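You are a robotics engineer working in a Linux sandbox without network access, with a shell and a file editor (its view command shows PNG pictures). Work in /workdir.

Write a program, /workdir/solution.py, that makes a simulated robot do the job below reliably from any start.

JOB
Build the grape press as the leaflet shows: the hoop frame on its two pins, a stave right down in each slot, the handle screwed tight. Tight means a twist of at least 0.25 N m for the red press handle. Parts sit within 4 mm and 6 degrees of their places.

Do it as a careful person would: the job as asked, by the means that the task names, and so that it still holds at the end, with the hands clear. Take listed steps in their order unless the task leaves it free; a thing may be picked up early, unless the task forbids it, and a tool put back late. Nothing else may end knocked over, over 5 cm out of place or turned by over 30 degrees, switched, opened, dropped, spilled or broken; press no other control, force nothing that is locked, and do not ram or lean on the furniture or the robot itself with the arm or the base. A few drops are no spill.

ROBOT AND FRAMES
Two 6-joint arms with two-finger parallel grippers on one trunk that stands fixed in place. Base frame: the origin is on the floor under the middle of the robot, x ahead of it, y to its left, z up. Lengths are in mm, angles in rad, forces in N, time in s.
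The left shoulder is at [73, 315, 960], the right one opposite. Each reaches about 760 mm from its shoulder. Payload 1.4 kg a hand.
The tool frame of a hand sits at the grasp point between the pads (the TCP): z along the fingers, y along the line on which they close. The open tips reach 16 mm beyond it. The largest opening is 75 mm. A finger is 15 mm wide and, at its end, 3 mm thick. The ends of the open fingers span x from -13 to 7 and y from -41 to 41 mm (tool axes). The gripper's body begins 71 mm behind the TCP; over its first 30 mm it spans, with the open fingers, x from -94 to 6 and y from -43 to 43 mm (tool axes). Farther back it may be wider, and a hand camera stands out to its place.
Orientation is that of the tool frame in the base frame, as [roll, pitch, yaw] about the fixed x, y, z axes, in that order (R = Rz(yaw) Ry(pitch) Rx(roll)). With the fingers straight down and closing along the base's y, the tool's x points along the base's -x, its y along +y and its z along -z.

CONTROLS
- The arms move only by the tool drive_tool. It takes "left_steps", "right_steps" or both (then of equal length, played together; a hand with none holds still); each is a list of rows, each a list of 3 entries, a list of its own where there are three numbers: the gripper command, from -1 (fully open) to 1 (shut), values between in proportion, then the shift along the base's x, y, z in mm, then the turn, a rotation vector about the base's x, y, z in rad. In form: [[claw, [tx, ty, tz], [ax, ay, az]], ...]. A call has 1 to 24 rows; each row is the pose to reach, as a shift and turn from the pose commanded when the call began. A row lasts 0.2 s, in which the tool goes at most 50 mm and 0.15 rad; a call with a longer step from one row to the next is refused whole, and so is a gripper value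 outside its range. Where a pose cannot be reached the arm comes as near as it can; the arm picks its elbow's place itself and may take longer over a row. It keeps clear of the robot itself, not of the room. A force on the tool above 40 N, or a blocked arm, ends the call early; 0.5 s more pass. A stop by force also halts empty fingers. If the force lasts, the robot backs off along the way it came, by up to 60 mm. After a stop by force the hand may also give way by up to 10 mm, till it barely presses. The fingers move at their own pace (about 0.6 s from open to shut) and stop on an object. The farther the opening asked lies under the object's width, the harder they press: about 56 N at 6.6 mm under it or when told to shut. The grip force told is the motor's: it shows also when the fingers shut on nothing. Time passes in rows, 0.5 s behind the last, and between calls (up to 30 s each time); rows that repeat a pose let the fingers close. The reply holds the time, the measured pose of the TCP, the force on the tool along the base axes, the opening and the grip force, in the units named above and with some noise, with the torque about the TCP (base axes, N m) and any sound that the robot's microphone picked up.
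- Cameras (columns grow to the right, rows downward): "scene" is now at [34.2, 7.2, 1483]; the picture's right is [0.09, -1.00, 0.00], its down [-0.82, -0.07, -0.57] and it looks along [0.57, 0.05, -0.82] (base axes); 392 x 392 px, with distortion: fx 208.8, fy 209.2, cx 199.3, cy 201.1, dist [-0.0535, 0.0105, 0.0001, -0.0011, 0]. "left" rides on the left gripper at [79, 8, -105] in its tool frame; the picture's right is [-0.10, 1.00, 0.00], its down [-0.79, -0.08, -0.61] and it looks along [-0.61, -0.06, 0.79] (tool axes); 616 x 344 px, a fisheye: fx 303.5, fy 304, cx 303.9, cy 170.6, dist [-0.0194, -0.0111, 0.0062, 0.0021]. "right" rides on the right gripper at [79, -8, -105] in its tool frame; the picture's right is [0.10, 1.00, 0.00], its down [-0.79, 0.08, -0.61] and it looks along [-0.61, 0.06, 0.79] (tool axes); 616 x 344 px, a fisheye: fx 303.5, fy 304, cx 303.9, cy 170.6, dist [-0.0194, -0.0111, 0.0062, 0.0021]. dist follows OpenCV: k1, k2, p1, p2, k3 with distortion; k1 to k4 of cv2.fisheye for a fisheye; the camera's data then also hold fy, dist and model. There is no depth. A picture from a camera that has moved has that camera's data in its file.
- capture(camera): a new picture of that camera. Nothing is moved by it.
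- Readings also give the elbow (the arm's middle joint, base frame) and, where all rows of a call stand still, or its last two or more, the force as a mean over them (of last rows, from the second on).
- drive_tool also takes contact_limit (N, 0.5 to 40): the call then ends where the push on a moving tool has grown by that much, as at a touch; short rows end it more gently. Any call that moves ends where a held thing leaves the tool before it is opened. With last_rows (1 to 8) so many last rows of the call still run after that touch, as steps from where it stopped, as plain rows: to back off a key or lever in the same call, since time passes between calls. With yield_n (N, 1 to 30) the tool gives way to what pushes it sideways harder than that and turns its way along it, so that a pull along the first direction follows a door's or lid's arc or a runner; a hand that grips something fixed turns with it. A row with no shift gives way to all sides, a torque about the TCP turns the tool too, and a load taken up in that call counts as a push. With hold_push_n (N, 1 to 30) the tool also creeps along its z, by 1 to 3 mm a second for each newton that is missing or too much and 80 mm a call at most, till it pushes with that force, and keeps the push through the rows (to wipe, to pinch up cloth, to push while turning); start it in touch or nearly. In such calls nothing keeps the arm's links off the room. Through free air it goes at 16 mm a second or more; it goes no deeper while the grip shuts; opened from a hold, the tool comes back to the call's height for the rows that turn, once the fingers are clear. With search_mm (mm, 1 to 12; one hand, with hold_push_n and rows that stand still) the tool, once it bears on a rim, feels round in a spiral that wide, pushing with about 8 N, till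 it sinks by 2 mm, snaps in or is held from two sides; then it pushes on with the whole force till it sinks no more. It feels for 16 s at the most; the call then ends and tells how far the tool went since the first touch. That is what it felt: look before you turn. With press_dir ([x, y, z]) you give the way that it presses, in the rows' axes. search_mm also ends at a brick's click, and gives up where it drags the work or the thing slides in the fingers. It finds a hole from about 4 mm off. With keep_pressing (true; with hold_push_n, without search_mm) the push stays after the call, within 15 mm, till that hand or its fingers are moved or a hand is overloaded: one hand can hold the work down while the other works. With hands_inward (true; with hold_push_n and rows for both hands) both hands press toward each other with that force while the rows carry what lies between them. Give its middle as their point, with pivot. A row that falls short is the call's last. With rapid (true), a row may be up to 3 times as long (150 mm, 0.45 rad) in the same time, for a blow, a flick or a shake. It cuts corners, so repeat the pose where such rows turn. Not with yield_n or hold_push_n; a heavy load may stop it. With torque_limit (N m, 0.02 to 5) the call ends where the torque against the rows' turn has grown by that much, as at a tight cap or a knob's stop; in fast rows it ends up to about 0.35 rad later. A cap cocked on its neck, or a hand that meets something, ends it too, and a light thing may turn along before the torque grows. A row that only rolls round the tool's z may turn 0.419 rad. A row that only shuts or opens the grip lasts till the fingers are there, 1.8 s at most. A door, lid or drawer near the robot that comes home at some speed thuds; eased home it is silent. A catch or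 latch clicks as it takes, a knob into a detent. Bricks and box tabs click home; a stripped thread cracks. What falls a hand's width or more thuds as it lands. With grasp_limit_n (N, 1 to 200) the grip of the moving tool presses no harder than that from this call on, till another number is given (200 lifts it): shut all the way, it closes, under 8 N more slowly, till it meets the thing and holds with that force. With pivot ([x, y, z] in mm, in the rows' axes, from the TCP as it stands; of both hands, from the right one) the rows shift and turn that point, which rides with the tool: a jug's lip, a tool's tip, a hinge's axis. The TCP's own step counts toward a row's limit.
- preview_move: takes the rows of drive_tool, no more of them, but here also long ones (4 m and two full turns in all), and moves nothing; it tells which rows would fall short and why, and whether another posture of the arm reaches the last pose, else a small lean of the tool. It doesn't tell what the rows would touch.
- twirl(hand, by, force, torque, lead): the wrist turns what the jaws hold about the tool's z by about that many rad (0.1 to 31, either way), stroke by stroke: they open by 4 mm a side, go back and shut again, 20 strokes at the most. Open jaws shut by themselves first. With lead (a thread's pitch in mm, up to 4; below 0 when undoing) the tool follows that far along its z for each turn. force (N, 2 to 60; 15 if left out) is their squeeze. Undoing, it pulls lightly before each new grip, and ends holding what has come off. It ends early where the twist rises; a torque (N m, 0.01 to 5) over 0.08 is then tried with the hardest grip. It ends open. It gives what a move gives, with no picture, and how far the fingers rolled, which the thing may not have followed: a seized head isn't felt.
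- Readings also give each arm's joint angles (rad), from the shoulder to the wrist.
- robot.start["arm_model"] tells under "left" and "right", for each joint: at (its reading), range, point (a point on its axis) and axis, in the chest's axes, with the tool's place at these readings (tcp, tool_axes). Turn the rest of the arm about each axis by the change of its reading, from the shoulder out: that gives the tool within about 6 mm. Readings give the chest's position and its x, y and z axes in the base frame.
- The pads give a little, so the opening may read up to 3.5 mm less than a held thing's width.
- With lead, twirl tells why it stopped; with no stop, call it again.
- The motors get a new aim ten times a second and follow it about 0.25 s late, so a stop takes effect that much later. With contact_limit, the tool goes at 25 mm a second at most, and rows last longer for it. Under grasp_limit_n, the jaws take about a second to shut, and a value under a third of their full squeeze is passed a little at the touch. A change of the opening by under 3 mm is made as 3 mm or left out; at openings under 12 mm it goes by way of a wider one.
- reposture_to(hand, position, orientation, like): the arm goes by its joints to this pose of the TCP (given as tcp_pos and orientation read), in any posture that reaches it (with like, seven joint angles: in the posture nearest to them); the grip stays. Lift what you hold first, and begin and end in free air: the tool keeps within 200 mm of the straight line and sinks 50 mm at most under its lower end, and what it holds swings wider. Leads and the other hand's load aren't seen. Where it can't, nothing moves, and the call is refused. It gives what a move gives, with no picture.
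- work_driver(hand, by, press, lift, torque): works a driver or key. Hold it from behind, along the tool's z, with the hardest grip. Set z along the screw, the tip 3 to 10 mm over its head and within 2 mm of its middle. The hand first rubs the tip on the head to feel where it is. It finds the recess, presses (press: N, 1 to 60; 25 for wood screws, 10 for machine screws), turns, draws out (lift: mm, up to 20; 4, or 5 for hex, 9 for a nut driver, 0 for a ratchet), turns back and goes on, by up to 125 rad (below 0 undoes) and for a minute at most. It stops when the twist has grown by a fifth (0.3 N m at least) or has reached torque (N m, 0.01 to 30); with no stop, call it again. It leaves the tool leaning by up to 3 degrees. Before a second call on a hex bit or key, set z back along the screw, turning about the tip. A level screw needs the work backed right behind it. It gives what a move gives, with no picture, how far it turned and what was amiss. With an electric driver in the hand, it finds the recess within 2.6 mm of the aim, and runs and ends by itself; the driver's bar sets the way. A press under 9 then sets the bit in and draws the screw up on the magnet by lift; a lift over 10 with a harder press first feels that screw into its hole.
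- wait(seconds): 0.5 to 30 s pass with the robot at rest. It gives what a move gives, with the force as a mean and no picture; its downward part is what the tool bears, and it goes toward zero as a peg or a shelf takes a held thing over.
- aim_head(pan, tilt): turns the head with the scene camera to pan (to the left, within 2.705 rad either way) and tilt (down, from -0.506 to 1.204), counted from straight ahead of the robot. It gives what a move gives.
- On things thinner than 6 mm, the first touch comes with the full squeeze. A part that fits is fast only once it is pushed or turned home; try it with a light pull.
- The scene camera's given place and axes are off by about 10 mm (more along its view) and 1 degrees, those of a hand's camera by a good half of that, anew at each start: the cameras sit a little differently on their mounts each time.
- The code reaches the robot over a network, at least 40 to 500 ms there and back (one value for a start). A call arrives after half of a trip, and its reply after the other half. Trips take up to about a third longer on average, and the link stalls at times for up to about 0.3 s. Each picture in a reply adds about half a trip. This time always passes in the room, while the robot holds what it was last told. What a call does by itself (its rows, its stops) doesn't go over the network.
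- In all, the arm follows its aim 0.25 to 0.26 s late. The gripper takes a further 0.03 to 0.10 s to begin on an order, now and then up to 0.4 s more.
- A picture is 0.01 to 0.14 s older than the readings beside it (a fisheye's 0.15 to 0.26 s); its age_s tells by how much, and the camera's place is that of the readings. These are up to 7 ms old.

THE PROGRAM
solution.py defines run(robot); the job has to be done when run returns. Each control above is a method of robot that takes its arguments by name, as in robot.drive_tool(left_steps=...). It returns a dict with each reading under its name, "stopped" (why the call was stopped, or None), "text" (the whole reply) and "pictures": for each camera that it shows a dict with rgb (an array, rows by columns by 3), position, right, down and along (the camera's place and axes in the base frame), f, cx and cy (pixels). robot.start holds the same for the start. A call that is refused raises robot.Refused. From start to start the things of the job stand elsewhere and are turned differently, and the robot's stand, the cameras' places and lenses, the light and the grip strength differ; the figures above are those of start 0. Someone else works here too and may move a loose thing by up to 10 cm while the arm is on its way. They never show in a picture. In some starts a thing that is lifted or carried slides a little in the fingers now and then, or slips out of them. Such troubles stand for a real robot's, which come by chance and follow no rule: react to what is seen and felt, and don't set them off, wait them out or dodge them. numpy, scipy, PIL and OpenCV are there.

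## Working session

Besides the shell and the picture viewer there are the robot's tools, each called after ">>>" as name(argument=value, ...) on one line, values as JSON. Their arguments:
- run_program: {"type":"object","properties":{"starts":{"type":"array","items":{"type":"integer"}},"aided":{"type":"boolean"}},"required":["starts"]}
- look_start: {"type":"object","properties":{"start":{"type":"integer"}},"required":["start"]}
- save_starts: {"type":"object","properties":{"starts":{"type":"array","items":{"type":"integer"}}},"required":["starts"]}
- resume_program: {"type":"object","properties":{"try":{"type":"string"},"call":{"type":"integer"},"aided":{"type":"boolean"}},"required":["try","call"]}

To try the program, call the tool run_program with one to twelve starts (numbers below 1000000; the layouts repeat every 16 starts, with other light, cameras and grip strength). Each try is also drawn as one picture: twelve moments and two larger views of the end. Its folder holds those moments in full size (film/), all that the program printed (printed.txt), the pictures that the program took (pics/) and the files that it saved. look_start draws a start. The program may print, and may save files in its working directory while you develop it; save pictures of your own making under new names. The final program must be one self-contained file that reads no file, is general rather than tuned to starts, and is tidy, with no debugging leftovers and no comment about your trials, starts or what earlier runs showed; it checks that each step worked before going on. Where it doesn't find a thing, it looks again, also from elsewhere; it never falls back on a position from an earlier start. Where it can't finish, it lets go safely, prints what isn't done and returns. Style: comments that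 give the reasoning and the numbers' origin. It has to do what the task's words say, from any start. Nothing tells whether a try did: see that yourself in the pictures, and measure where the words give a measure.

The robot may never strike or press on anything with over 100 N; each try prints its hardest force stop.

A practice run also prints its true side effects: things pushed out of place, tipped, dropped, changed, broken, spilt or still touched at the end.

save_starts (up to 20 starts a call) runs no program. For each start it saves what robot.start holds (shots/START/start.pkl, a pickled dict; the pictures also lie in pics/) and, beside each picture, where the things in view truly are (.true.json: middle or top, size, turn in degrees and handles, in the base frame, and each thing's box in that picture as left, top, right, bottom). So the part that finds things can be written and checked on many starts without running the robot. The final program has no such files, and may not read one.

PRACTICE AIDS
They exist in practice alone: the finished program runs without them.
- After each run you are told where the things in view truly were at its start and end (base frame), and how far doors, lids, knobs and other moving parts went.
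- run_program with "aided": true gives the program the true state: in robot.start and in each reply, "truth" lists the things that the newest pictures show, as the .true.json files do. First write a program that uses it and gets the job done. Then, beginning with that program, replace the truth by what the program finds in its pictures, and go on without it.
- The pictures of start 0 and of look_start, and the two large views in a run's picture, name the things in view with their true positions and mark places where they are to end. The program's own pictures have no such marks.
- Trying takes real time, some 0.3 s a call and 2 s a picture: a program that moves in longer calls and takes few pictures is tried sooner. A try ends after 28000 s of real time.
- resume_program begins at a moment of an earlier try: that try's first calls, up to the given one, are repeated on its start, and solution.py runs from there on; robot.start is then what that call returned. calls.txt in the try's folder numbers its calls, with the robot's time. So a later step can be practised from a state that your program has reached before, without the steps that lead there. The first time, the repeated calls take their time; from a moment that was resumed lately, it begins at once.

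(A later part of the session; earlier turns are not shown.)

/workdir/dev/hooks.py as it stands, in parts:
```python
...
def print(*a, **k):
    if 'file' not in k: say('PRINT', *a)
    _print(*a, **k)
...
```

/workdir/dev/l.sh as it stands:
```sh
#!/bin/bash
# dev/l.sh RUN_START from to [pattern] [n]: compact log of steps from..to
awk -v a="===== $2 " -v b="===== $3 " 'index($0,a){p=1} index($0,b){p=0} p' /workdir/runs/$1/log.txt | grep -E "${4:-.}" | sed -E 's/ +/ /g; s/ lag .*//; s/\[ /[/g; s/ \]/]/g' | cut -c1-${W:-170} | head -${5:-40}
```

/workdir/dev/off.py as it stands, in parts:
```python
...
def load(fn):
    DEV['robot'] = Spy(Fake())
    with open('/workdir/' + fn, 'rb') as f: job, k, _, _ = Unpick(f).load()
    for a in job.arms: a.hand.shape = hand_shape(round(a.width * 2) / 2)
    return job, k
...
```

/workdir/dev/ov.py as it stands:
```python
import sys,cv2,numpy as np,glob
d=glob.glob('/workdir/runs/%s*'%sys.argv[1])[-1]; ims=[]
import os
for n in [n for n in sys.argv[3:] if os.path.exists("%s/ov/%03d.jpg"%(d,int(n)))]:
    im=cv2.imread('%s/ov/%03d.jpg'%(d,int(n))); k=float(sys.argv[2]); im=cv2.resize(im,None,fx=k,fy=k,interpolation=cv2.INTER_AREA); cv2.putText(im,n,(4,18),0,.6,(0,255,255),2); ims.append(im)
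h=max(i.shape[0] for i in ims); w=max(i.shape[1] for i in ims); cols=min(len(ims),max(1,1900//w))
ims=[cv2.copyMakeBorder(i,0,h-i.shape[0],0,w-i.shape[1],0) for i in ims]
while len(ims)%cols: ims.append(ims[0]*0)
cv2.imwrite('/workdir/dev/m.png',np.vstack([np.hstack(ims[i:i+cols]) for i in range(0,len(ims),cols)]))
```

View /workdir/dev/m.png

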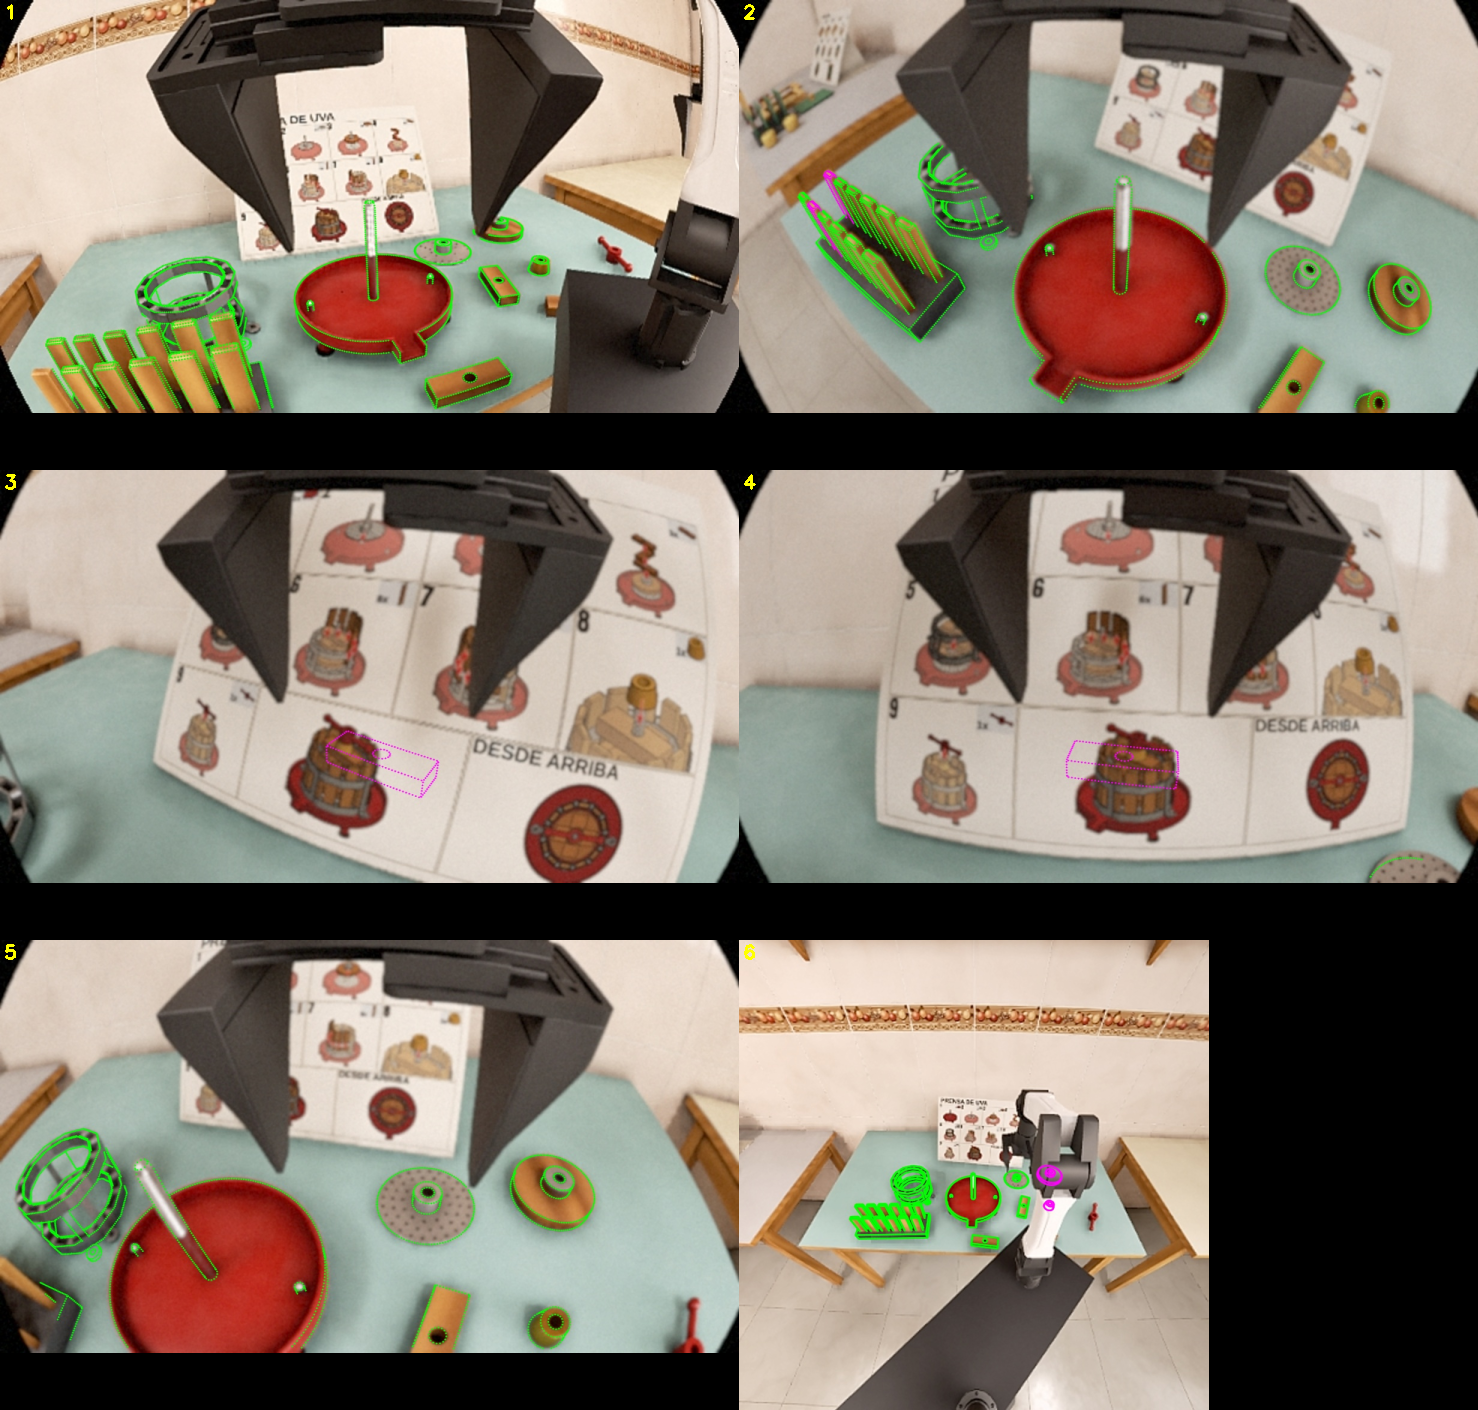

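```bash
cd /workdir
sed -n 1,149p src/b_vision.py; sed -n 330,450p src/b_vision.py
```

```text
# ----------------------------------------------------------------------------------------------
# Pictures, and fitting of known shapes to their edges
# ----------------------------------------------------------------------------------------------

class Placed:
    """Something with a pose T. It may ride on a parent, and a fit that is under way shifts it by step."""

    def place(self, T, parent=None):
        self.parent, self.step = parent, np.zeros(6)
        self.local = T.copy() if parent is None else inv(parent.T) @ T

    @property
    def T(self):
        T = self.local if self.parent is None else self.parent.T @ self.local
        return moved(T, self.step) if self.step.any() else T

    @property
    def at(self):
        return self.T[:3, 3]

    @property
    def yaw(self):
        return bearing(self.T[:3, 0])

    def rides_on(self, other):
        return self is other or (self.parent is not None and self.parent.rides_on(other))

    def slopes(self):
        """The steps per unit of its errors. These are a step in the parent's axes."""
        return np.eye(6) if self.parent is None else np.kron(np.eye(2), self.parent.T[:3, :3])

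    def correct(self, change):
        self.local = moved(self.local, change)


class View(Placed):
    """One picture with its lens. T is the camera's pose (columns: right, down, along)."""

    def __init__(self, pic, teal=None):
        self.rgb = np.ascontiguousarray(pic['rgb'])
        self.focal = np.array([pic['f'], pic.get('fy', pic['f'])], float)
        self.centre = np.array([pic['cx'], pic['cy']], float)
        self.dist = np.asarray(pic['dist'], float)
        self.fisheye = pic.get('model') == 'fisheye'
        u, _, vt = np.linalg.svd(np.c_[pic['right'], pic['down'], pic['along']])
        self.given = pose(u @ vt, pic['position'])
        self.place(self.given)
        # A root of the intensity shows the edges of the dark frame as well as those of pale wood.
        self.soft = cv2.GaussianBlur(self.rgb.astype(np.float32), (0, 0), 0.7)
        r, g, b = cv2.split(np.sqrt(self.soft + 12.0) * 20.0)
        tone = cv2.merge([(r + g + b) / 3.0, r - g, 0.6 * ((r + g) / 2.0 - b)])
        self.gx = cv2.Sobel(tone, cv2.CV_32F, 1, 0, ksize=3, scale=0.125)
        self.gy = cv2.Sobel(tone, cv2.CV_32F, 0, 1, ksize=3, scale=0.125)
        logs = np.log(self.soft + 10.0)
        self.colour = np.dstack([logs[..., 0] - logs[..., 1], logs[..., 1] - logs[..., 2], self.soft[..., 1]])
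        self.teal = self.table_colour(teal)
        self.stuff = self.stuff_maps()

    def table_colour(self, known):
        """The table top's (log red/green, log green/blue, green): the white balance for all else."""
        colour = self.colour[4::6, 4::6].reshape(-1, 3)
        colour = colour[colour[:, 2] > 70.0]
        # Nothing else in the room is nearly as poor in red as the table top.
        limit = np.percentile(colour[:, 0], 5) + 0.05 if known is None else known[0] + 0.04
        top = colour[colour[:, 0] < limit]
        if len(top) < 60:
            return known if known is not None else np.array([-0.17, 0.07, 160.0])
        return np.median(top, 0) if known is None else np.r_[known[:2], np.median(top[:, 2])]

    def stuff_maps(self):
        """For each material, how much each pixel looks like it (0 to 1).

        Against the table, the two log ratios rise by about (0.6, 0.55) on wood, (1.4, 0) on red paint,
        (0.4, 1) on brass and (0.3, 0.1) on bare steel; the dark parts are less than half as bright."""
        bright = self.colour[..., 2] / self.teal[2]
        # Sunlight bleaches the top: where it is 1.5 times as bright, its first ratio is 0.15 higher.
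        warm = self.colour[..., 0] - self.teal[0] - 0.15 * ramp(bright, 1.0, 1.5)
        yellow = self.colour[..., 1] - self.teal[1]
        red = ramp(warm - yellow, 0.35, 0.75) * ramp(warm, 0.4, 0.8)
        wood = ramp(warm + yellow, 0.4, 0.75) * ramp(yellow, 0.12, 0.3) * (1 - red)
        plain = (1 - red) * (1 - wood)
        grey = ramp(warm, 0.08, 0.22)
        maps = {'red': red, 'wood': wood, 'brass': wood * ramp(yellow - warm, -0.3, 0.1),
                'steel': grey * plain * ramp(bright, 0.15, 0.35) * ramp(bright, 1.4, 1.1),
                'iron': np.maximum(ramp(bright, 0.55, 0.35), ramp(warm, 0.04, 0.14) * ramp(bright, 1.0, 0.75)) * plain,
                'black': ramp(bright, 0.7, 0.4) * plain, 'table': (1 - grey) * ramp(bright, 0.3, 0.5),
                'teal': ramp(self.colour[..., 0] - self.teal[0], 0.14, 0.06) * ramp(bright, 0.3, 0.5)}
        return {name: m.astype(np.float32) for name, m in maps.items()}

    def lens(self, X):
        """Pixels of points given in the camera's own axes."""
        k = self.dist
        if self.fisheye:
            r = np.hypot(X[..., 0], X[..., 1]) + 1e-9
            t = np.minimum(np.arctan2(r, X[..., 2]), 1.5)
            t2 = t * t
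            xy = X[..., :2] * (t * (1 + t2 * (k[0] + t2 * (k[1] + t2 * (k[2] + t2 * k[3])))) / r)[..., None]
        else:
            z = np.maximum(X[..., 2], 1.0)
            a, b = X[..., 0] / z, X[..., 1] / z
            r2 = a * a + b * b
            g = 1 + r2 * (k[0] + r2 * (k[1] + r2 * k[4]))
            xy = np.stack([a * g + 2 * k[2] * a * b + k[3] * (r2 + 2 * a * a),
                           b * g + k[2] * (r2 + 2 * b * b) + 2 * k[3] * a * b], -1)
        return xy * self.focal + self.centre

    def project(self, P):
        return self.lens(apply(inv(self.T), P))

    def rays(self, uv):
        """Unit directions, in the base frame, of the given pixels."""
        K = np.array([[self.focal[0], 0, self.centre[0]], [0, self.focal[1], self.centre[1]], [0, 0, 1]])
        uv = np.asarray(uv, float).reshape(-1, 1, 2)
        xy = (cv2.fisheye.undistortPoints if self.fisheye else cv2.undistortPoints)(uv, K, self.dist)
        return unit(np.c_[xy.reshape(-1, 2), np.ones(len(uv))]) @ self.T[:3, :3].T

    def on_level(self, uv, z):
        d = self.rays(uv)
        return self.at + d * ((z - self.at[2]) / np.minimum(d[:, 2], -1e-3))[:, None]

    def inside(self, uv, margin=3.0):
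        h, w = self.rgb.shape[:2]
        ok = (uv[..., 0] > margin) & (uv[..., 0] < w - 1 - margin) & (uv[..., 1] > margin) & (uv[..., 1] < h - 1 - margin)
        if self.fisheye:  # the lens's circle ends a little over 310 px from the centre
            ok &= np.linalg.norm(uv - self.centre, axis=-1) < 300.0
        return ok

    def edge_strength(self, uv, normal):
        """Change of tone across the normals at the pixels, less a share of the change along them."""
        gx, gy = lookup(self.gx, uv), lookup(self.gy, uv)
        nx, ny = normal[..., :1], normal[..., 1:]
        across = np.linalg.norm(gx * nx + gy * ny, axis=-1)
        along = np.linalg.norm(gy * nx - gx * ny, axis=-1)
        return np.maximum(across - 0.7 * along, 0.0)


def lookup(image, uv):
    """Interpolated values of an image at an array of pixels."""
    flat = np.asarray(uv, np.float32).reshape(-1, 2)
    n = len(flat)
    grid = np.zeros((n // 1024 + 1, 1024, 2), np.float32)  # remap takes only a 2D map of bounded size
    grid.reshape(-1, 2)[:n] = flat
    out = cv2.remap(image, grid, None, cv2.INTER_LINEAR, borderMode=cv2.BORDER_REPLICATE)
    return out.reshape((-1,) + image.shape[2:])[:n].reshape(uv.shape[:-1] + image.shape[2:])


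class Shape:
def search(view, bodies, screens, covariance, tries=1000):
    """Coarse step before fit: shifts the first body (the others ride on it) within its doubt so that each
    outline has its material inside and not outside. Returns that contrast, up to 1."""
    rng = np.random.default_rng(0)
    found = outlines(view, bodies, screens)
    if len(found) < 8:
        return 0.0
    stuffs, P, normal = (np.array(column) for column in zip(*found[::len(found) // 160 + 1]))
    pivot, root = bodies[0].at, np.linalg.cholesky(covariance)
    best, width = np.zeros((1, 6)), 1.0
    for gap in (4.0, 3.0, 2.0, 1.5):
        draws = best[rng.integers(len(best), size=tries)] + rng.normal(size=(tries, 6)) * width
        draws[:len(best)] = best
        steps = draws @ root.T
        turns = Rotation.from_rotvec(steps[:, 3:]).as_matrix()
        uv = view.project((P - pivot) @ turns.transpose(0, 2, 1) + pivot + steps[:, None, :3])
        contrast = np.zeros(tries)
        for stuff in sorted(set(stuffs)):
            own = stuffs == stuff
            blurred = cv2.GaussianBlur(view.stuff[stuff], (0, 0), 0.6 * gap)
            at, out = uv[:, own], gap * normal[own]
            contrast += np.sum(lookup(blurred, at - out) - lookup(blurred, at + out), 1) / len(P)
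        order = np.argsort(0.003 * np.sum(draws ** 2, 1) - contrast)
        best, width = draws[order[:12]], width * 0.35
    bodies[0].step = bodies[0].step + steps[order[0]]
    return float(contrast[order[0]])


def find_edges(view, uv, normal, reach):
    """The three best edges within reach px across each point: their pixels and weights."""
    steps = np.arange(-reach - 1, reach + 1.01, 0.5)
    at = uv[:, None] + steps[:, None] * normal[:, None]
    along = np.stack([normal[:, 1], -normal[:, 0]], -1)[:, None]
    s = sum(view.edge_strength(at + k * along, normal[:, None]) for k in (-1.0, 0.0, 1.0)) / 3.0
    before, here, after = s[:, :-2], s[:, 1:-1], s[:, 2:]
    peak = np.where((here > before) & (here >= after) & (here > 1.5), here, 0.0)
    best = np.argsort(-peak, 1)[:, :3]
    before, here, after, peak = (np.take_along_axis(a, best, 1) for a in (before, here, after, peak))
    offset = steps[1:-1][best] + np.clip(0.25 * (after - before) / np.maximum(2 * here - before - after, 1e-6), -0.3, 0.3)
    weight = peak ** 2 / (peak ** 2 + 25.0) * np.sqrt(peak / (peak[:, :1] + 1e-6))
    return uv[:, None] + offset[..., None] * normal[:, None], weight


def fit(view, bodies, screens, covariance, reach):
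    """Sets the first body's step so that the bodies' edges lie on the picture's; returns the covariance that remains.

    Each edge point weighs the edges near it by strength and closeness, in a window that narrows from
    reach px to about one."""
    anchor, prior = bodies[0], np.linalg.inv(covariance)
    A = prior
    for window in ([reach] if reach > 3.5 else []) + [3.0, 2.0]:
        sights = [visible_edges(view, body, screens) for body in bodies]
        owner = np.concatenate([np.full(len(points), k) for k, (points, _) in enumerate(sights)])
        points, tangents = (np.concatenate([sight[k] @ body.T[:3, :3].T + (1 - k) * (body.at - anchor.at)
                                            for body, sight in zip(bodies, sights)]) @ anchor.T[:3, :3] for k in (0, 1))
        matched = np.zeros(len(points), bool)
        if len(points):
            uv, normal = image_normals(view, anchor.T, points, tangents)
            found, weight = find_edges(view, uv, normal, window)
            for sigma in np.geomspace(0.55 * window, max(0.6, 0.22 * window), 5):
                uv, J = pixel_slopes(view, apply(anchor.T, points), normal, anchor.at)
                gaps = np.sum((found - uv[:, None]) * normal[:, None], -1)
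                w = weight * np.exp(-0.5 * (gaps / sigma) ** 2)
                gap = np.sum(w * gaps, 1) / (w.sum(1) + 1e-9)
                # Neighbouring points err alike: each counts as good to 1.2 px only, and less where there are many.
                trust = w.sum(1) / (w.sum(1) + 0.15) / 1.2 ** 2 / (1.0 + len(points) / 150.0)
                A = prior + J.T @ (J * trust[:, None])
                anchor.step = anchor.step + np.linalg.solve(A, J.T @ (trust * gap) - prior @ anchor.step)
            matched = np.max(weight * (np.abs(gaps) < 1.0), 1) > 0.25
        for k, body in enumerate(bodies):
            body.seen = int(np.sum(owner == k))
            body.match = np.sum(matched[owner == k]) / max(body.seen, 1)
    return np.linalg.inv(A)


def track(view, bodies, screens, covariance):
    """Fits a rigid group, with a search first if its doubt spans more than a few pixels.
    Returns the share of its edge points that match, and the covariance that remains."""
    P, tangents = bodies[0].shape.edges_from(apply(inv(bodies[0].T), view.at))
    uv, normal = image_normals(view, bodies[0].T, P, tangents)
    J = pixel_slopes(view, apply(bodies[0].T, P), normal, bodies[0].at)[1][view.inside(uv)]
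    blur = np.sqrt(np.sum((J @ covariance) * J) / max(len(J), 1))
    if blur > 2.5:
        search(view, bodies, screens, covariance)
    remaining = fit(view, bodies, screens, covariance, min(2.0 + 2.0 * blur, 6.0))
    return sum(body.match * body.seen for body in bodies) / max(sum(body.seen for body in bodies), 1), remaining


def find(view, shape, screens, middle, radius, top, cell=4.0):
    """Likely poses, with scores up to 1, for a shape that stands within radius of the middle and on the top (a polygon).

    Seen on its levels, the picture shows its material over its footprint and the table around that."""
    size = np.abs(shape.box[:, :2]).max() * 1.2 + 18.0
    k, n = int(size / cell), int((radius + size) / cell)
    X, Y = np.meshgrid(middle[0] + cell * np.arange(-n, n + 1), middle[1] + cell * np.arange(-n, n + 1))
    covered = np.zeros(view.rgb.shape[:2], np.uint8)
    for screen in screens:
        for polygon in screen.outline(view):
            cv2.fillConvexPoly(covered, polygon, 1)
    free = 1.0 - cv2.dilate(covered, np.ones((3, 3))).astype(np.float32)
    layers = np.dstack([free, view.stuff[shape.stuff], 1.0 - view.stuff['table']])
    pixels = [view.project(np.dstack([X, Y, np.full(X.shape, TABLE_Z + z)])) for z in shape.levels]
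    levels = np.min([lookup(layers, uv) * view.inside(uv)[..., None] for uv in pixels], 0)
    sight, own, strange = (np.ascontiguousarray(levels[..., 0] * layer) for layer in (1.0, levels[..., 1], levels[..., 2]))
    wrong = own if shape.crowded else (2 * own + strange) / 3
    patch = np.stack(np.meshgrid(*[cell * np.arange(-k, k + 1)] * 2, [shape.levels[0]]), -1).reshape(-1, 3)
    allowed = (np.hypot(X - middle[0], Y - middle[1]) <= radius) & (depth_in(top, np.dstack([X, Y])) > 5.0)
    scores = []
    for yaw in shape.turns:
        outside = shape.distance(patch @ rot_z(yaw)).reshape(2 * k + 1, 2 * k + 1)
        inner, ring = (mask.astype(np.float32) / mask.sum() for mask in (outside < 0.0, (outside > 4.0) & (outside < 14.0)))
        seen, good, ring_seen, bad = (cv2.filter2D(layer, -1, mask) for layer, mask in
                                      ((sight, inner), (own, inner), (sight, ring), (wrong, ring)))
        scores.append((good / (0.8 * seen + 0.2) - bad / (0.8 * ring_seen + 0.2)) * (allowed & (seen > 0.35)))
    score, turn = np.max(scores, 0), np.argmax(scores, 0)
    likely = []
    while len(likely) < 3 and score.max() > max(0.15, 0.6 * likely[0][0] if likely else 0.0):
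        i = np.unravel_index(np.argmax(score), score.shape)
        likely.append((float(score[i]), upright(X[i], Y[i], TABLE_Z, shape.turns[turn[i]])))
        score[np.hypot(X - X[i], Y - Y[i]) < 22.0] = 0.0
    return likely
```

```bash
cd /workdir && W=190 dev/l.sh 035_start50 22 end 'look|PRINT|slide|REPLY|settle|grip|MISFIT|=====' 44 | tail -32; python dev/ov.py 035_start50 0.7 130 131 132 135; python - <<'EOF'
import json,glob
for s in range(16):
    f=glob.glob('/workdir/shots/%d/**/*scene*.true.json'%s,recursive=True)[0]; t=json.load(open(f)); t=t if isinstance(t,list) else list(t.values())[0]
    print(s,[(x.get('middle'),x.get('turn',x.get('turn_deg',x.get('turned')))) for x in t if 'press base' in str(x)][:1],end=' ')
EOF
```

```text
1127.4 c487 look 116 right base:0.66/1015(0.8,0.1) rack:0.98/293(0.4,0.0) coll:0.96/77(0.4,0.2)
1132.2 c489 settle right 2 at [457.6 20.4 950.5] miss [3.8 1.7 5.2] [15.1 -19. -0.8]
1134.3 c490 slide [-0. -0. -26.] short [0. -1. -0.2] F [1.9, 1.3, -0.5]
1136.2 c491 slide [-0. -0. -24.] short [-0.3 -1.4 -1.5] F [2.3, 1.2, -0.5]
1139.0 c493 grip 56.0 -> 56.3 at [460.6 22.4 904.7]
1141.0 c495 look 117 right base:0.69/1061(0.9,0.1) rack:0.99/293(0.6,0.1) coll:0.78/76(1.2,0.5)
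1141.0 c495 MISFIT collar high 1.0 tilt 0.5 turn 0.0 xy [-0.4 -0.4]
1141.0 c495 ===== 23 handle
1141.0 c495 grip handle right hold [0.5 0. 0. 7. 31. 47.] tilt 25 turns 180 120 0.2s
1150.5 c497 settle right 2 at [375.5 -263.1 819.1] miss [0.8 0.3 0.5] [1. -2. -3.7]
1150.5 c498 look 118 right handl:0.90/134(1.7,0.2) base:0.72/1037(1.1,0.1)
1154.4 c499 settle right 1 at [376.9 -261.2 792.7] miss [-0.7 -0.3 -0.4] [-1.2 3. -2.7]
1154.4 c500 look 119 right handl:0.90/134(0.7,0.3) base:0.69/734(0.6,0.1)
1158.0 c501 settle right 1 at [373.8 -262. 791.5] miss [2.3 0.8 0.8] [0.6 -7.3 -2.]
1159.9 c502 slide [-0. -0. -27.7] short [-0.6 0.3 -1.4] F [-0.1, 0.0, 0.1]
1161.3 c503 grip 0.0 -> 31.4 at [375.9 -260.9 765.4]
1163.4 c504 slide [0. 0. 55.] short [2.4 -1.4 2.7] F [0.4, 1.0, -2.5]
1163.4 c505 look 120 right base:0.73/1034(0.9,0.1) handl:0.85/100(1.1,0.5)
1174.0 c508 settle right 3 at [469.3 26. 961.1] miss [-4.3 -3.7 -6.5] [-21.1 27.2 1.]
1174.0 c509 look 121 right base:0.66/824(1.7,0.1) rack:0.94/310(1.1,0.2) handl:0.74/100(0.1,0.1)
1178.8 c511 settle right 2 at [469. 25.9 967.2] miss [-4.1 -3.7 -12.6] [-26.5 37.3 -0.6]
1178.8 c512 look 122 right base:0.67/763(1.0,0.1) rack:0.92/316(0.4,0.1) handl:0.76/100(0.1,0.0)
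1183.7 c514 settle right 2 at [465.6 24.2 957.1] miss [-0.7 -2. -2.4] [-6. 6.5 0.9]
1183.7 c515 look 123 right base:0.63/851(0.2,0.0) rack:0.97/288(0.4,0.1) handl:0.74/100(0.0,0.0)
1188.4 c517 settle right 2 at [466.5 25.1 958.6] miss [-1.7 -3. -3.9] [-11.1 16.7 -3.5]
1191.4 c519 slide [-0. -0. -20.] short [0.6 0.9 -3.5] F [-1.5, -2.0, -0.7]
1200.4 c523 grip 47.0 -> 47.0 at [460.7 25.4 935.5]
1202.1 c525 look 124 right base:0.55/781(0.9,0.0) handl:0.81/131(0.5,2.0)
1202.1 c525 ===== 24 running the handle down
1221.9 c529 settle left 2 at [446.3 -10.4 975.9] miss [-0.7 -0. -0.8] [3. 5.8 1.9]
1223.8 c530 slide [-0. -0. -45.] short [1.1 -1.3 -1.8] F [0.0, 0.1, -0.5]
1239.1 c539 look 125 left base:0.39>>0.59/682(4.1,0.2) handl:0.62/146(0.2,4.5)Traceback (most recent call last):
  File "<stdin>", line 4, in <module>
TypeError: 'float' object is not iterable
```

View /workdir/dev/m.png

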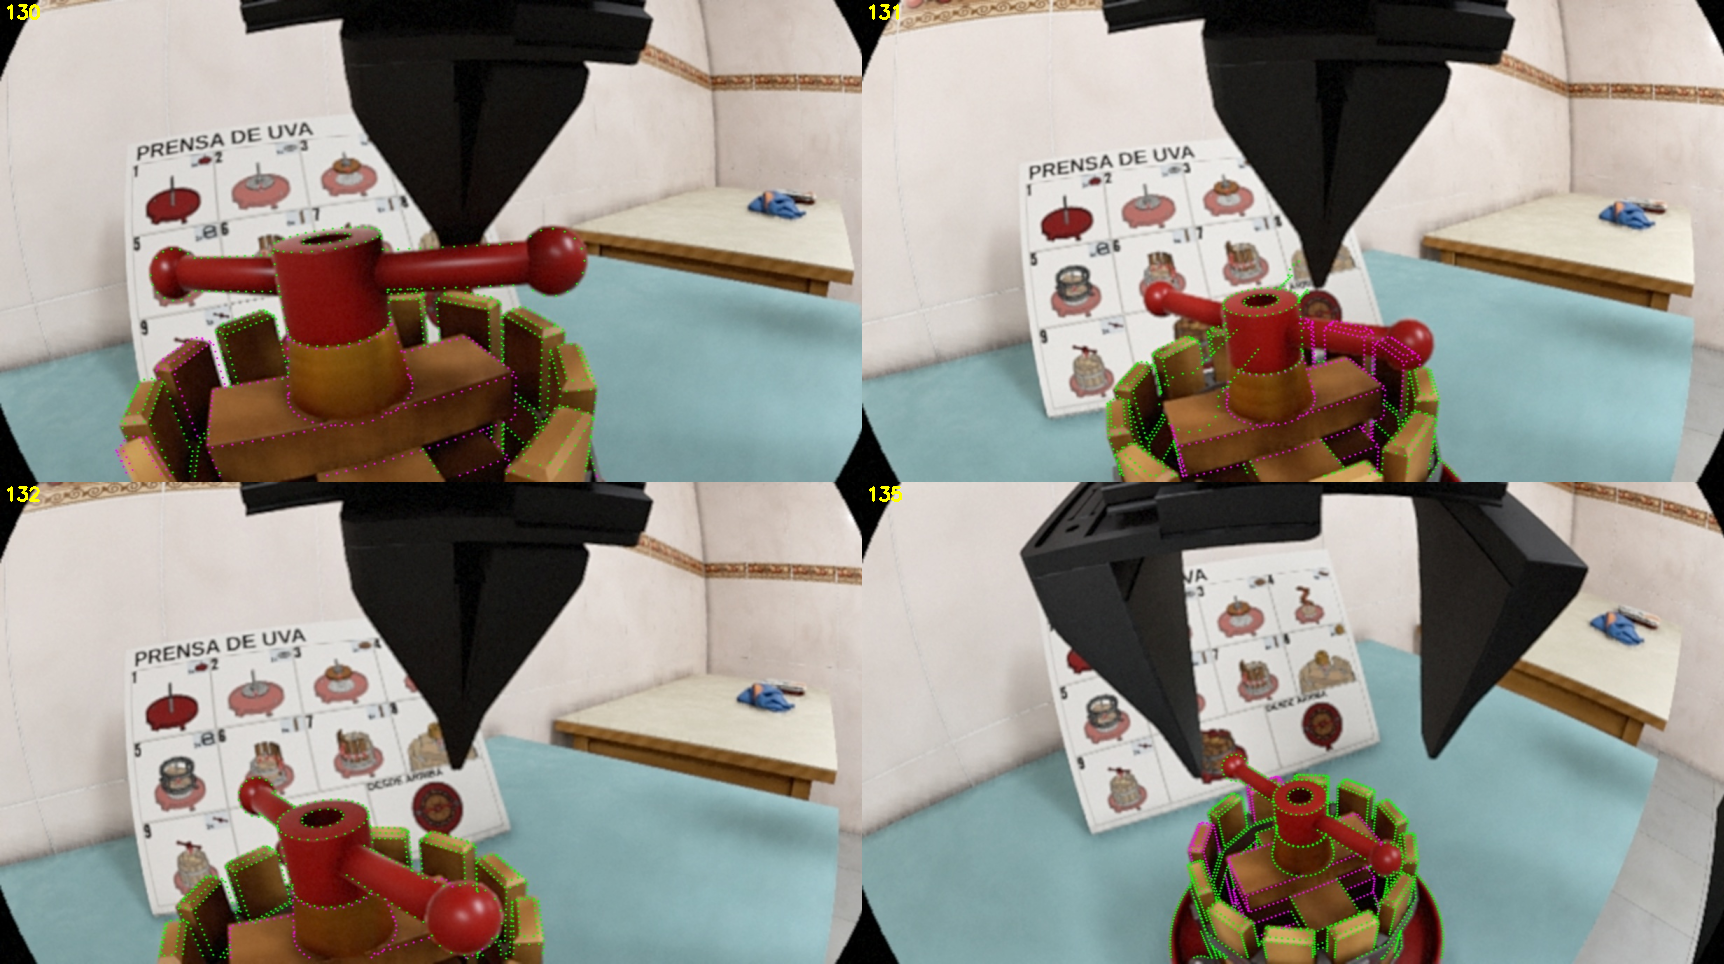

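```bash
cd /workdir && grep -E " c(489|508|511|514|517) " runs/035_start50/log.txt | sed -E 's/ +/ /g' | cut -c1-200; grep -E " c(58[4-9]|59[0-3]) " runs/035_start50/log.txt | sed -E 's/ +/ /g' | cut -c1-200; cat dev/dry.py; sed -n 60,176p src/a_geom.py
```

```text
1132.2 c489 settle right 2 at [457.6 20.4 950.5] miss [3.8 1.7 5.2] [ 15.1 -19. -0.8] lag [ -2. -6.4 -4. -14.2 0.6 0.8]
1174.0 c508 settle right 3 at [469.3 26. 961.1] miss [-4.3 -3.7 -6.5] [-21.1 27.2 1. ] lag [-0.8 12.3 -4.8 27.8 -0.2 1.7]
1178.8 c511 settle right 2 at [469. 25.9 967.2] miss [ -4.1 -3.7 -12.6] [-26.5 37.3 -0.6] lag [-1. 22.7 -1. 24. 0.8 0.1]
1183.7 c514 settle right 2 at [465.6 24.2 957.1] miss [-0.7 -2. -2.4] [-6. 6.5 0.9] lag [-1.7 -0.8 8.5 1.4 -0.2 2.8]
1188.4 c517 settle right 2 at [466.5 25.1 958.6] miss [-1.7 -3. -3.9] [-11.1 16.7 -3.5] lag [-2.6 7.8 -3.4 15. 0.4 -1.3]
1323.1 c584 look 130 left base:0.54/704(0.4,0.1) handl:0.59/146(0.3,4.7)
1334.3 c589 slide [ 0. 0. 45.] short [-0.1 0.6 1.3] F [0.3, 1.0, -0.1] lag [ 1.4 -0.6 -5.4 8.4 -2.1 -3.8]
1334.3 c590 look 131 left base:0.50/864(2.2,0.1) handl:0.53/131(0.3,3.8)
1334.3 c590 ===== 25 tightening
1338.5 c591 settle left 1 at [426.1 1.8 965.5] miss [-0. -0.1 -1.1] [5.1 1.1 3. ] lag [-1.4 3.8 -3.5 3.7 5.7 1.3]
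1341.5 c593 slide [ -0. -0. -45.] short [-2.2 3.3 -6.1] F [-0.7, 0.7, 3.9] lag [ 0.2 12. -6.3 24.8 5.8 -0.6]
# dry run: perfect arms, no vision. python dev/dry.py layouts...
import sys; sys.path.insert(0,'/workdir/dev')
import off; from off import *
G=off.__dict__
exec('KEY='+open('/workdir/dev/v.py').read().split('KEY=')[1])
LAY=pickle.load(open('/workdir/dev/lay.pkl','rb'))
def truth(s):
    tr={}
    for f in glob.glob(f'/workdir/shots/{s}/pics/*.true.json'):
        j=json.load(open(f)); j=j if isinstance(j,list) else j.get('things',j)
        for t in j: tr[(t['name'],tuple(np.round(t['centre'][:2])))]=t
    return truth_poses(list(tr.values()))
OUT=[]
def send(self,poses):
    self.commanded=poses[-1]; self.q=self.aim; self.local=self.pose_at(self.q)
    if leeway(self.q)<-0.02: OUT.append('LIMIT%s'%np.round(self.q,2))
    if self.load is None: self.width=(1-self.claw)*37.5
    self.hand.shape=hand_shape(round(self.width*2)/2)
Arm.send=send; Arm.resync=lambda s:None; Arm.settle=off._settle; Arm.follow=off._follow; G['choose_touch']=off._touch; Arm.slide=off._slide
def open_to(self,w):
    self.aim_grip(w); self.width=w or G.get('LAST').hold.width
Arm.open_to=open_to
def cg(*a,**k):
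    g=off._choose(*a,**k); G['LAST']=g or G.get('LAST'); return g
G['choose_grip']=cg
World.look=lambda s,arm,*x,**k:(s.sure.update(s.bodies),list(s.bodies)); World.find_lugs=lambda s,v,f:True
def wrapm(cls,name,fmt):
    f=getattr(cls,name)
    def g(self,*a,**k):
        r=f(self,*a,**k); t=fmt(self,r,*a)
        if t: OUT.append(t)
        return r
    setattr(cls,name,g)
tl=lambda T:np.degrees(np.arccos(-T[2,2]))
wrapm(Hands,'take',lambda s,g,p,pl:g and '%s%s%.0f/%.2f%s'%(p.kind[:2],g.arm.side[0].upper(),tl(g.G),leeway(g.arm.q),'>T' if pl.parent is None else ''))
wrapm(Hands,'enter',lambda s,r,g,pl,d:'(%.2f)'%leeway(g.arm.q))
wrapm(Hands,'touch',lambda s,r,p,*a:r and '[%s %s t%.0f roll%.0f lw%.2f %s]'%(p.kind,r[0].side[0].upper(),tl(r[0].T),np.degrees(r[0].q[5]),leeway(r[0].q),np.round(r[1][:2])))
def dry(s,jit=None):
    class R: start=pickle.load(open(f'/workdir/shots/{s}/start.pkl','rb')); Refused=KeyError
    job=Job(R); w=job.world; P=truth(s)
    rack=[Body(k,SHAPES[k],T) for k,T in P if k=='rack'][0]; w.put(rack,rack.T,None,np.eye(6))
    for k,T in P:
        if k not in('rack','stave'): w.put(Body(k,SHAPES[k],T),T,None,np.eye(6))
    for T in POCKETS: w.put(Body('stave',SHAPES['stave'],T),rack.T@T,rack,np.eye(6))
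    job.base=b=w.one('base'); job.back=b.at@toward(w.ahead)+20
    if s in LAY and s!=9:
        job.top=np.concatenate([hull(LAY[s]['table'])]+[x.footprint() for x in w.standing()]); T=[T for k,T in LAY[s]['bodies'] if k=='handle'][0]
    else:
        F=upright(*b.at[:2],0,np.radians(-45) if s==9 else 0); job.top=apply(F,np.c_[rectangle(300,620,85),np.zeros(4)])[:,:2]
        h=Body('handle',SHAPES['handle'],upright(0,0,740)); sp=job.free_places(h)[:,:2]; sp=sp[np.argmin(np.linalg.norm(sp-apply(F,[-120,-400,0])[:2],axis=1))]; T=upright(*sp,740,s)
    w.put(Body('handle',SHAPES['handle'],T),T,None,np.eye(6))
    if jit: jit(job)
    for a in job.arms:
        a.aim=a.q=joints_for(a.side,pose(DOWN,a.axis+[150,0,1050])); a.local=a.pose_at(a.q); a.forget()
    for a in job.arms: job.park(a)
    t=time.time(); OUT.clear()
    for name,step,args in job.steps()[1:]:
        try:
            if name in('running the handle down','tightening'):
                arm,a,ti=job.engage(); job.disengage(arm,ti); OUT.append('crank%s%.0f'%(arm.side[0].upper(),np.degrees(ti)))
            else: step(*args)
            if name=='base': OUT.append('L%.0f R%.0f |'%tuple(a.distance(b.at) for a in job.arms))
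        except Setback as e:
            OUT.append('!!%s: %s!!'%(name,e)); break
    print(s,'%.0fs'%(time.time()-t),' '.join(OUT).replace(' (','('),flush=True)
    return job
if __name__=='__main__':
    for s in sys.argv[1:]: dry(int(s))
    return cv2.Rodrigues(np.array(v, float))[0]


def logm(R):
    return Rotation.from_matrix(R).as_rotvec()


def pose(R, p):
    T = np.eye(4)
    T[:3, :3], T[:3, 3] = R, p
    return T


def upright(x, y, z, yaw=0.0):
    return pose(rot_z(yaw), [x, y, z])


def inv(T):
    return pose(T[:3, :3].T, -T[:3, :3].T @ T[:3, 3])


def apply(T, P):
    return np.asarray(P, float) @ T[:3, :3].T + T[:3, 3]


def shifted(T, by):
    return pose(T[:3, :3], T[:3, 3] + by)


def moved(T, step):
    """T shifted by step[:3] and turned about its own origin by step[3:] (world axes)."""
    return pose(expm(step[3:]) @ T[:3, :3], T[:3, 3] + step[:3])


def step_between(A, B):
    """The step that moves A to B."""
    return np.r_[B[:3, 3] - A[:3, 3], logm(B[:3, :3] @ A[:3, :3].T)]


def bearing(v):
    return np.arctan2(v[1], v[0])


def toward(angle):
    return np.array([np.cos(angle), np.sin(angle), 0.0])


def hull(points):
    xy = np.asarray(points)[..., :2].reshape(-1, 2)
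    return xy[ConvexHull(xy).vertices]


def depth_in(points, at):
    """How far the places at lie inside the points' hull, seen from above; below 0 outside."""
    corners = hull(points)
    sides, to = np.roll(corners, -1, 0) - corners, np.asarray(at)[..., None, :2] - corners
    inward = np.min((to[..., 1] * sides[:, 0] - to[..., 0] * sides[:, 1]) / np.linalg.norm(sides, axis=1), -1)
    along = np.clip(np.sum(to * sides, -1) / np.sum(sides ** 2, 1), 0.0, 1.0)
    return np.where(inward > 0.0, inward, -np.linalg.norm(to - along[..., None] * sides, axis=-1).min(-1))


def tool_axes(heading, tilt):
    """Fingers that lean from straight down by tilt, tips toward the heading, and close level across it.

    The camera is then behind and under them."""
    return rot_z(heading) @ rot_y(-tilt) @ DOWN


# The links, from robot.start["arm_model"]. The joints are: azimuth, shoulder, elbow, wrist pitch, wrist yaw, roll.
ARM_AXIS = {'left': np.array([60.0, 300.0, 0.0]), 'right': np.array([60.0, -300.0, 0.0])}
SHOULDER = np.array([20.0, 0.0, 960.0])  # from the foot of the arm's upright axis
UPPER_ARM, FOREARM, FOREARM_BEND = 264.0, np.hypot(245.0, 60.0), np.arctan2(60.0, 245.0)
WRIST_LINK = 74.0
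WRIST = np.array([-44.0, 0.0, -166.3])  # where the last two axes meet, in the tool frame
LOWEST = np.array([-2.5, -1.5, FOREARM_BEND + 0.22, -1.53, -1.53, -2.05])  # the elbow keeps a little bend
HIGHEST = np.array([2.5, 2.0, 3.0, 1.53, 1.53, 2.05])


def links(side, q):
    """The elbow's and the wrist pitch joint's places, and the tool's pose."""
    azimuth, shoulder, elbow, pitch, yaw, roll = q
    turn, lean = rot_z(azimuth), shoulder + elbow + pitch - np.pi
    first = SHOULDER + rot_y(shoulder)[:, 2] * UPPER_ARM
    second = first + rot_y(shoulder + elbow - FOREARM_BEND)[:, 2] * FOREARM
    third = second - rot_y(lean)[:, 2] * WRIST_LINK
    first, second, third = ARM_AXIS[side] + np.array([first, second, third]) @ turn.T
    R = turn @ rot_y(lean) @ rot_x(yaw) @ rot_z(roll) @ DOWN
    return first, second, pose(R, third - R @ WRIST)


def forward(side, q):
    return links(side, q)[2]


def joints_for(side, T):
    """The joint angles for a tool pose. Beyond reach, the elbow comes out straight."""
    wrist = apply(T, WRIST) - ARM_AXIS[side]
    azimuth = bearing(wrist)
    M = rot_z(-azimuth) @ T[:3, :3] @ DOWN
    lean, yaw, roll = np.arctan2(M[0, 2], M[2, 2]), -np.arcsin(np.clip(M[1, 2], -1, 1)), np.arctan2(M[1, 0], M[1, 1])
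    out = np.hypot(wrist[0], wrist[1]) + WRIST_LINK * np.sin(lean) - SHOULDER[0]
    up = wrist[2] + WRIST_LINK * np.cos(lean) - SHOULDER[2]
    bend = np.arccos(np.clip((out ** 2 + up ** 2 - UPPER_ARM ** 2 - FOREARM ** 2) / (2 * UPPER_ARM * FOREARM), -1, 1))
    shoulder = np.arctan2(out, up) - np.arctan2(FOREARM * np.sin(bend), UPPER_ARM + FOREARM * np.cos(bend))
    elbow = bend + FOREARM_BEND
    return np.array([azimuth, shoulder, elbow, lean + np.pi - shoulder - elbow, yaw, roll])


def leeway(q):
    """How far the nearest joint is from its limit."""
    return min(np.min(q - LOWEST), np.min(HIGHEST - q))


def slopes(function, x):
    """The steps of a pose per unit of each entry of x, as columns."""
    T = function(x)
    return np.array([step_between(T, function(x + 1e-4 * e)) for e in np.eye(len(x))]).T / 1e-4
```

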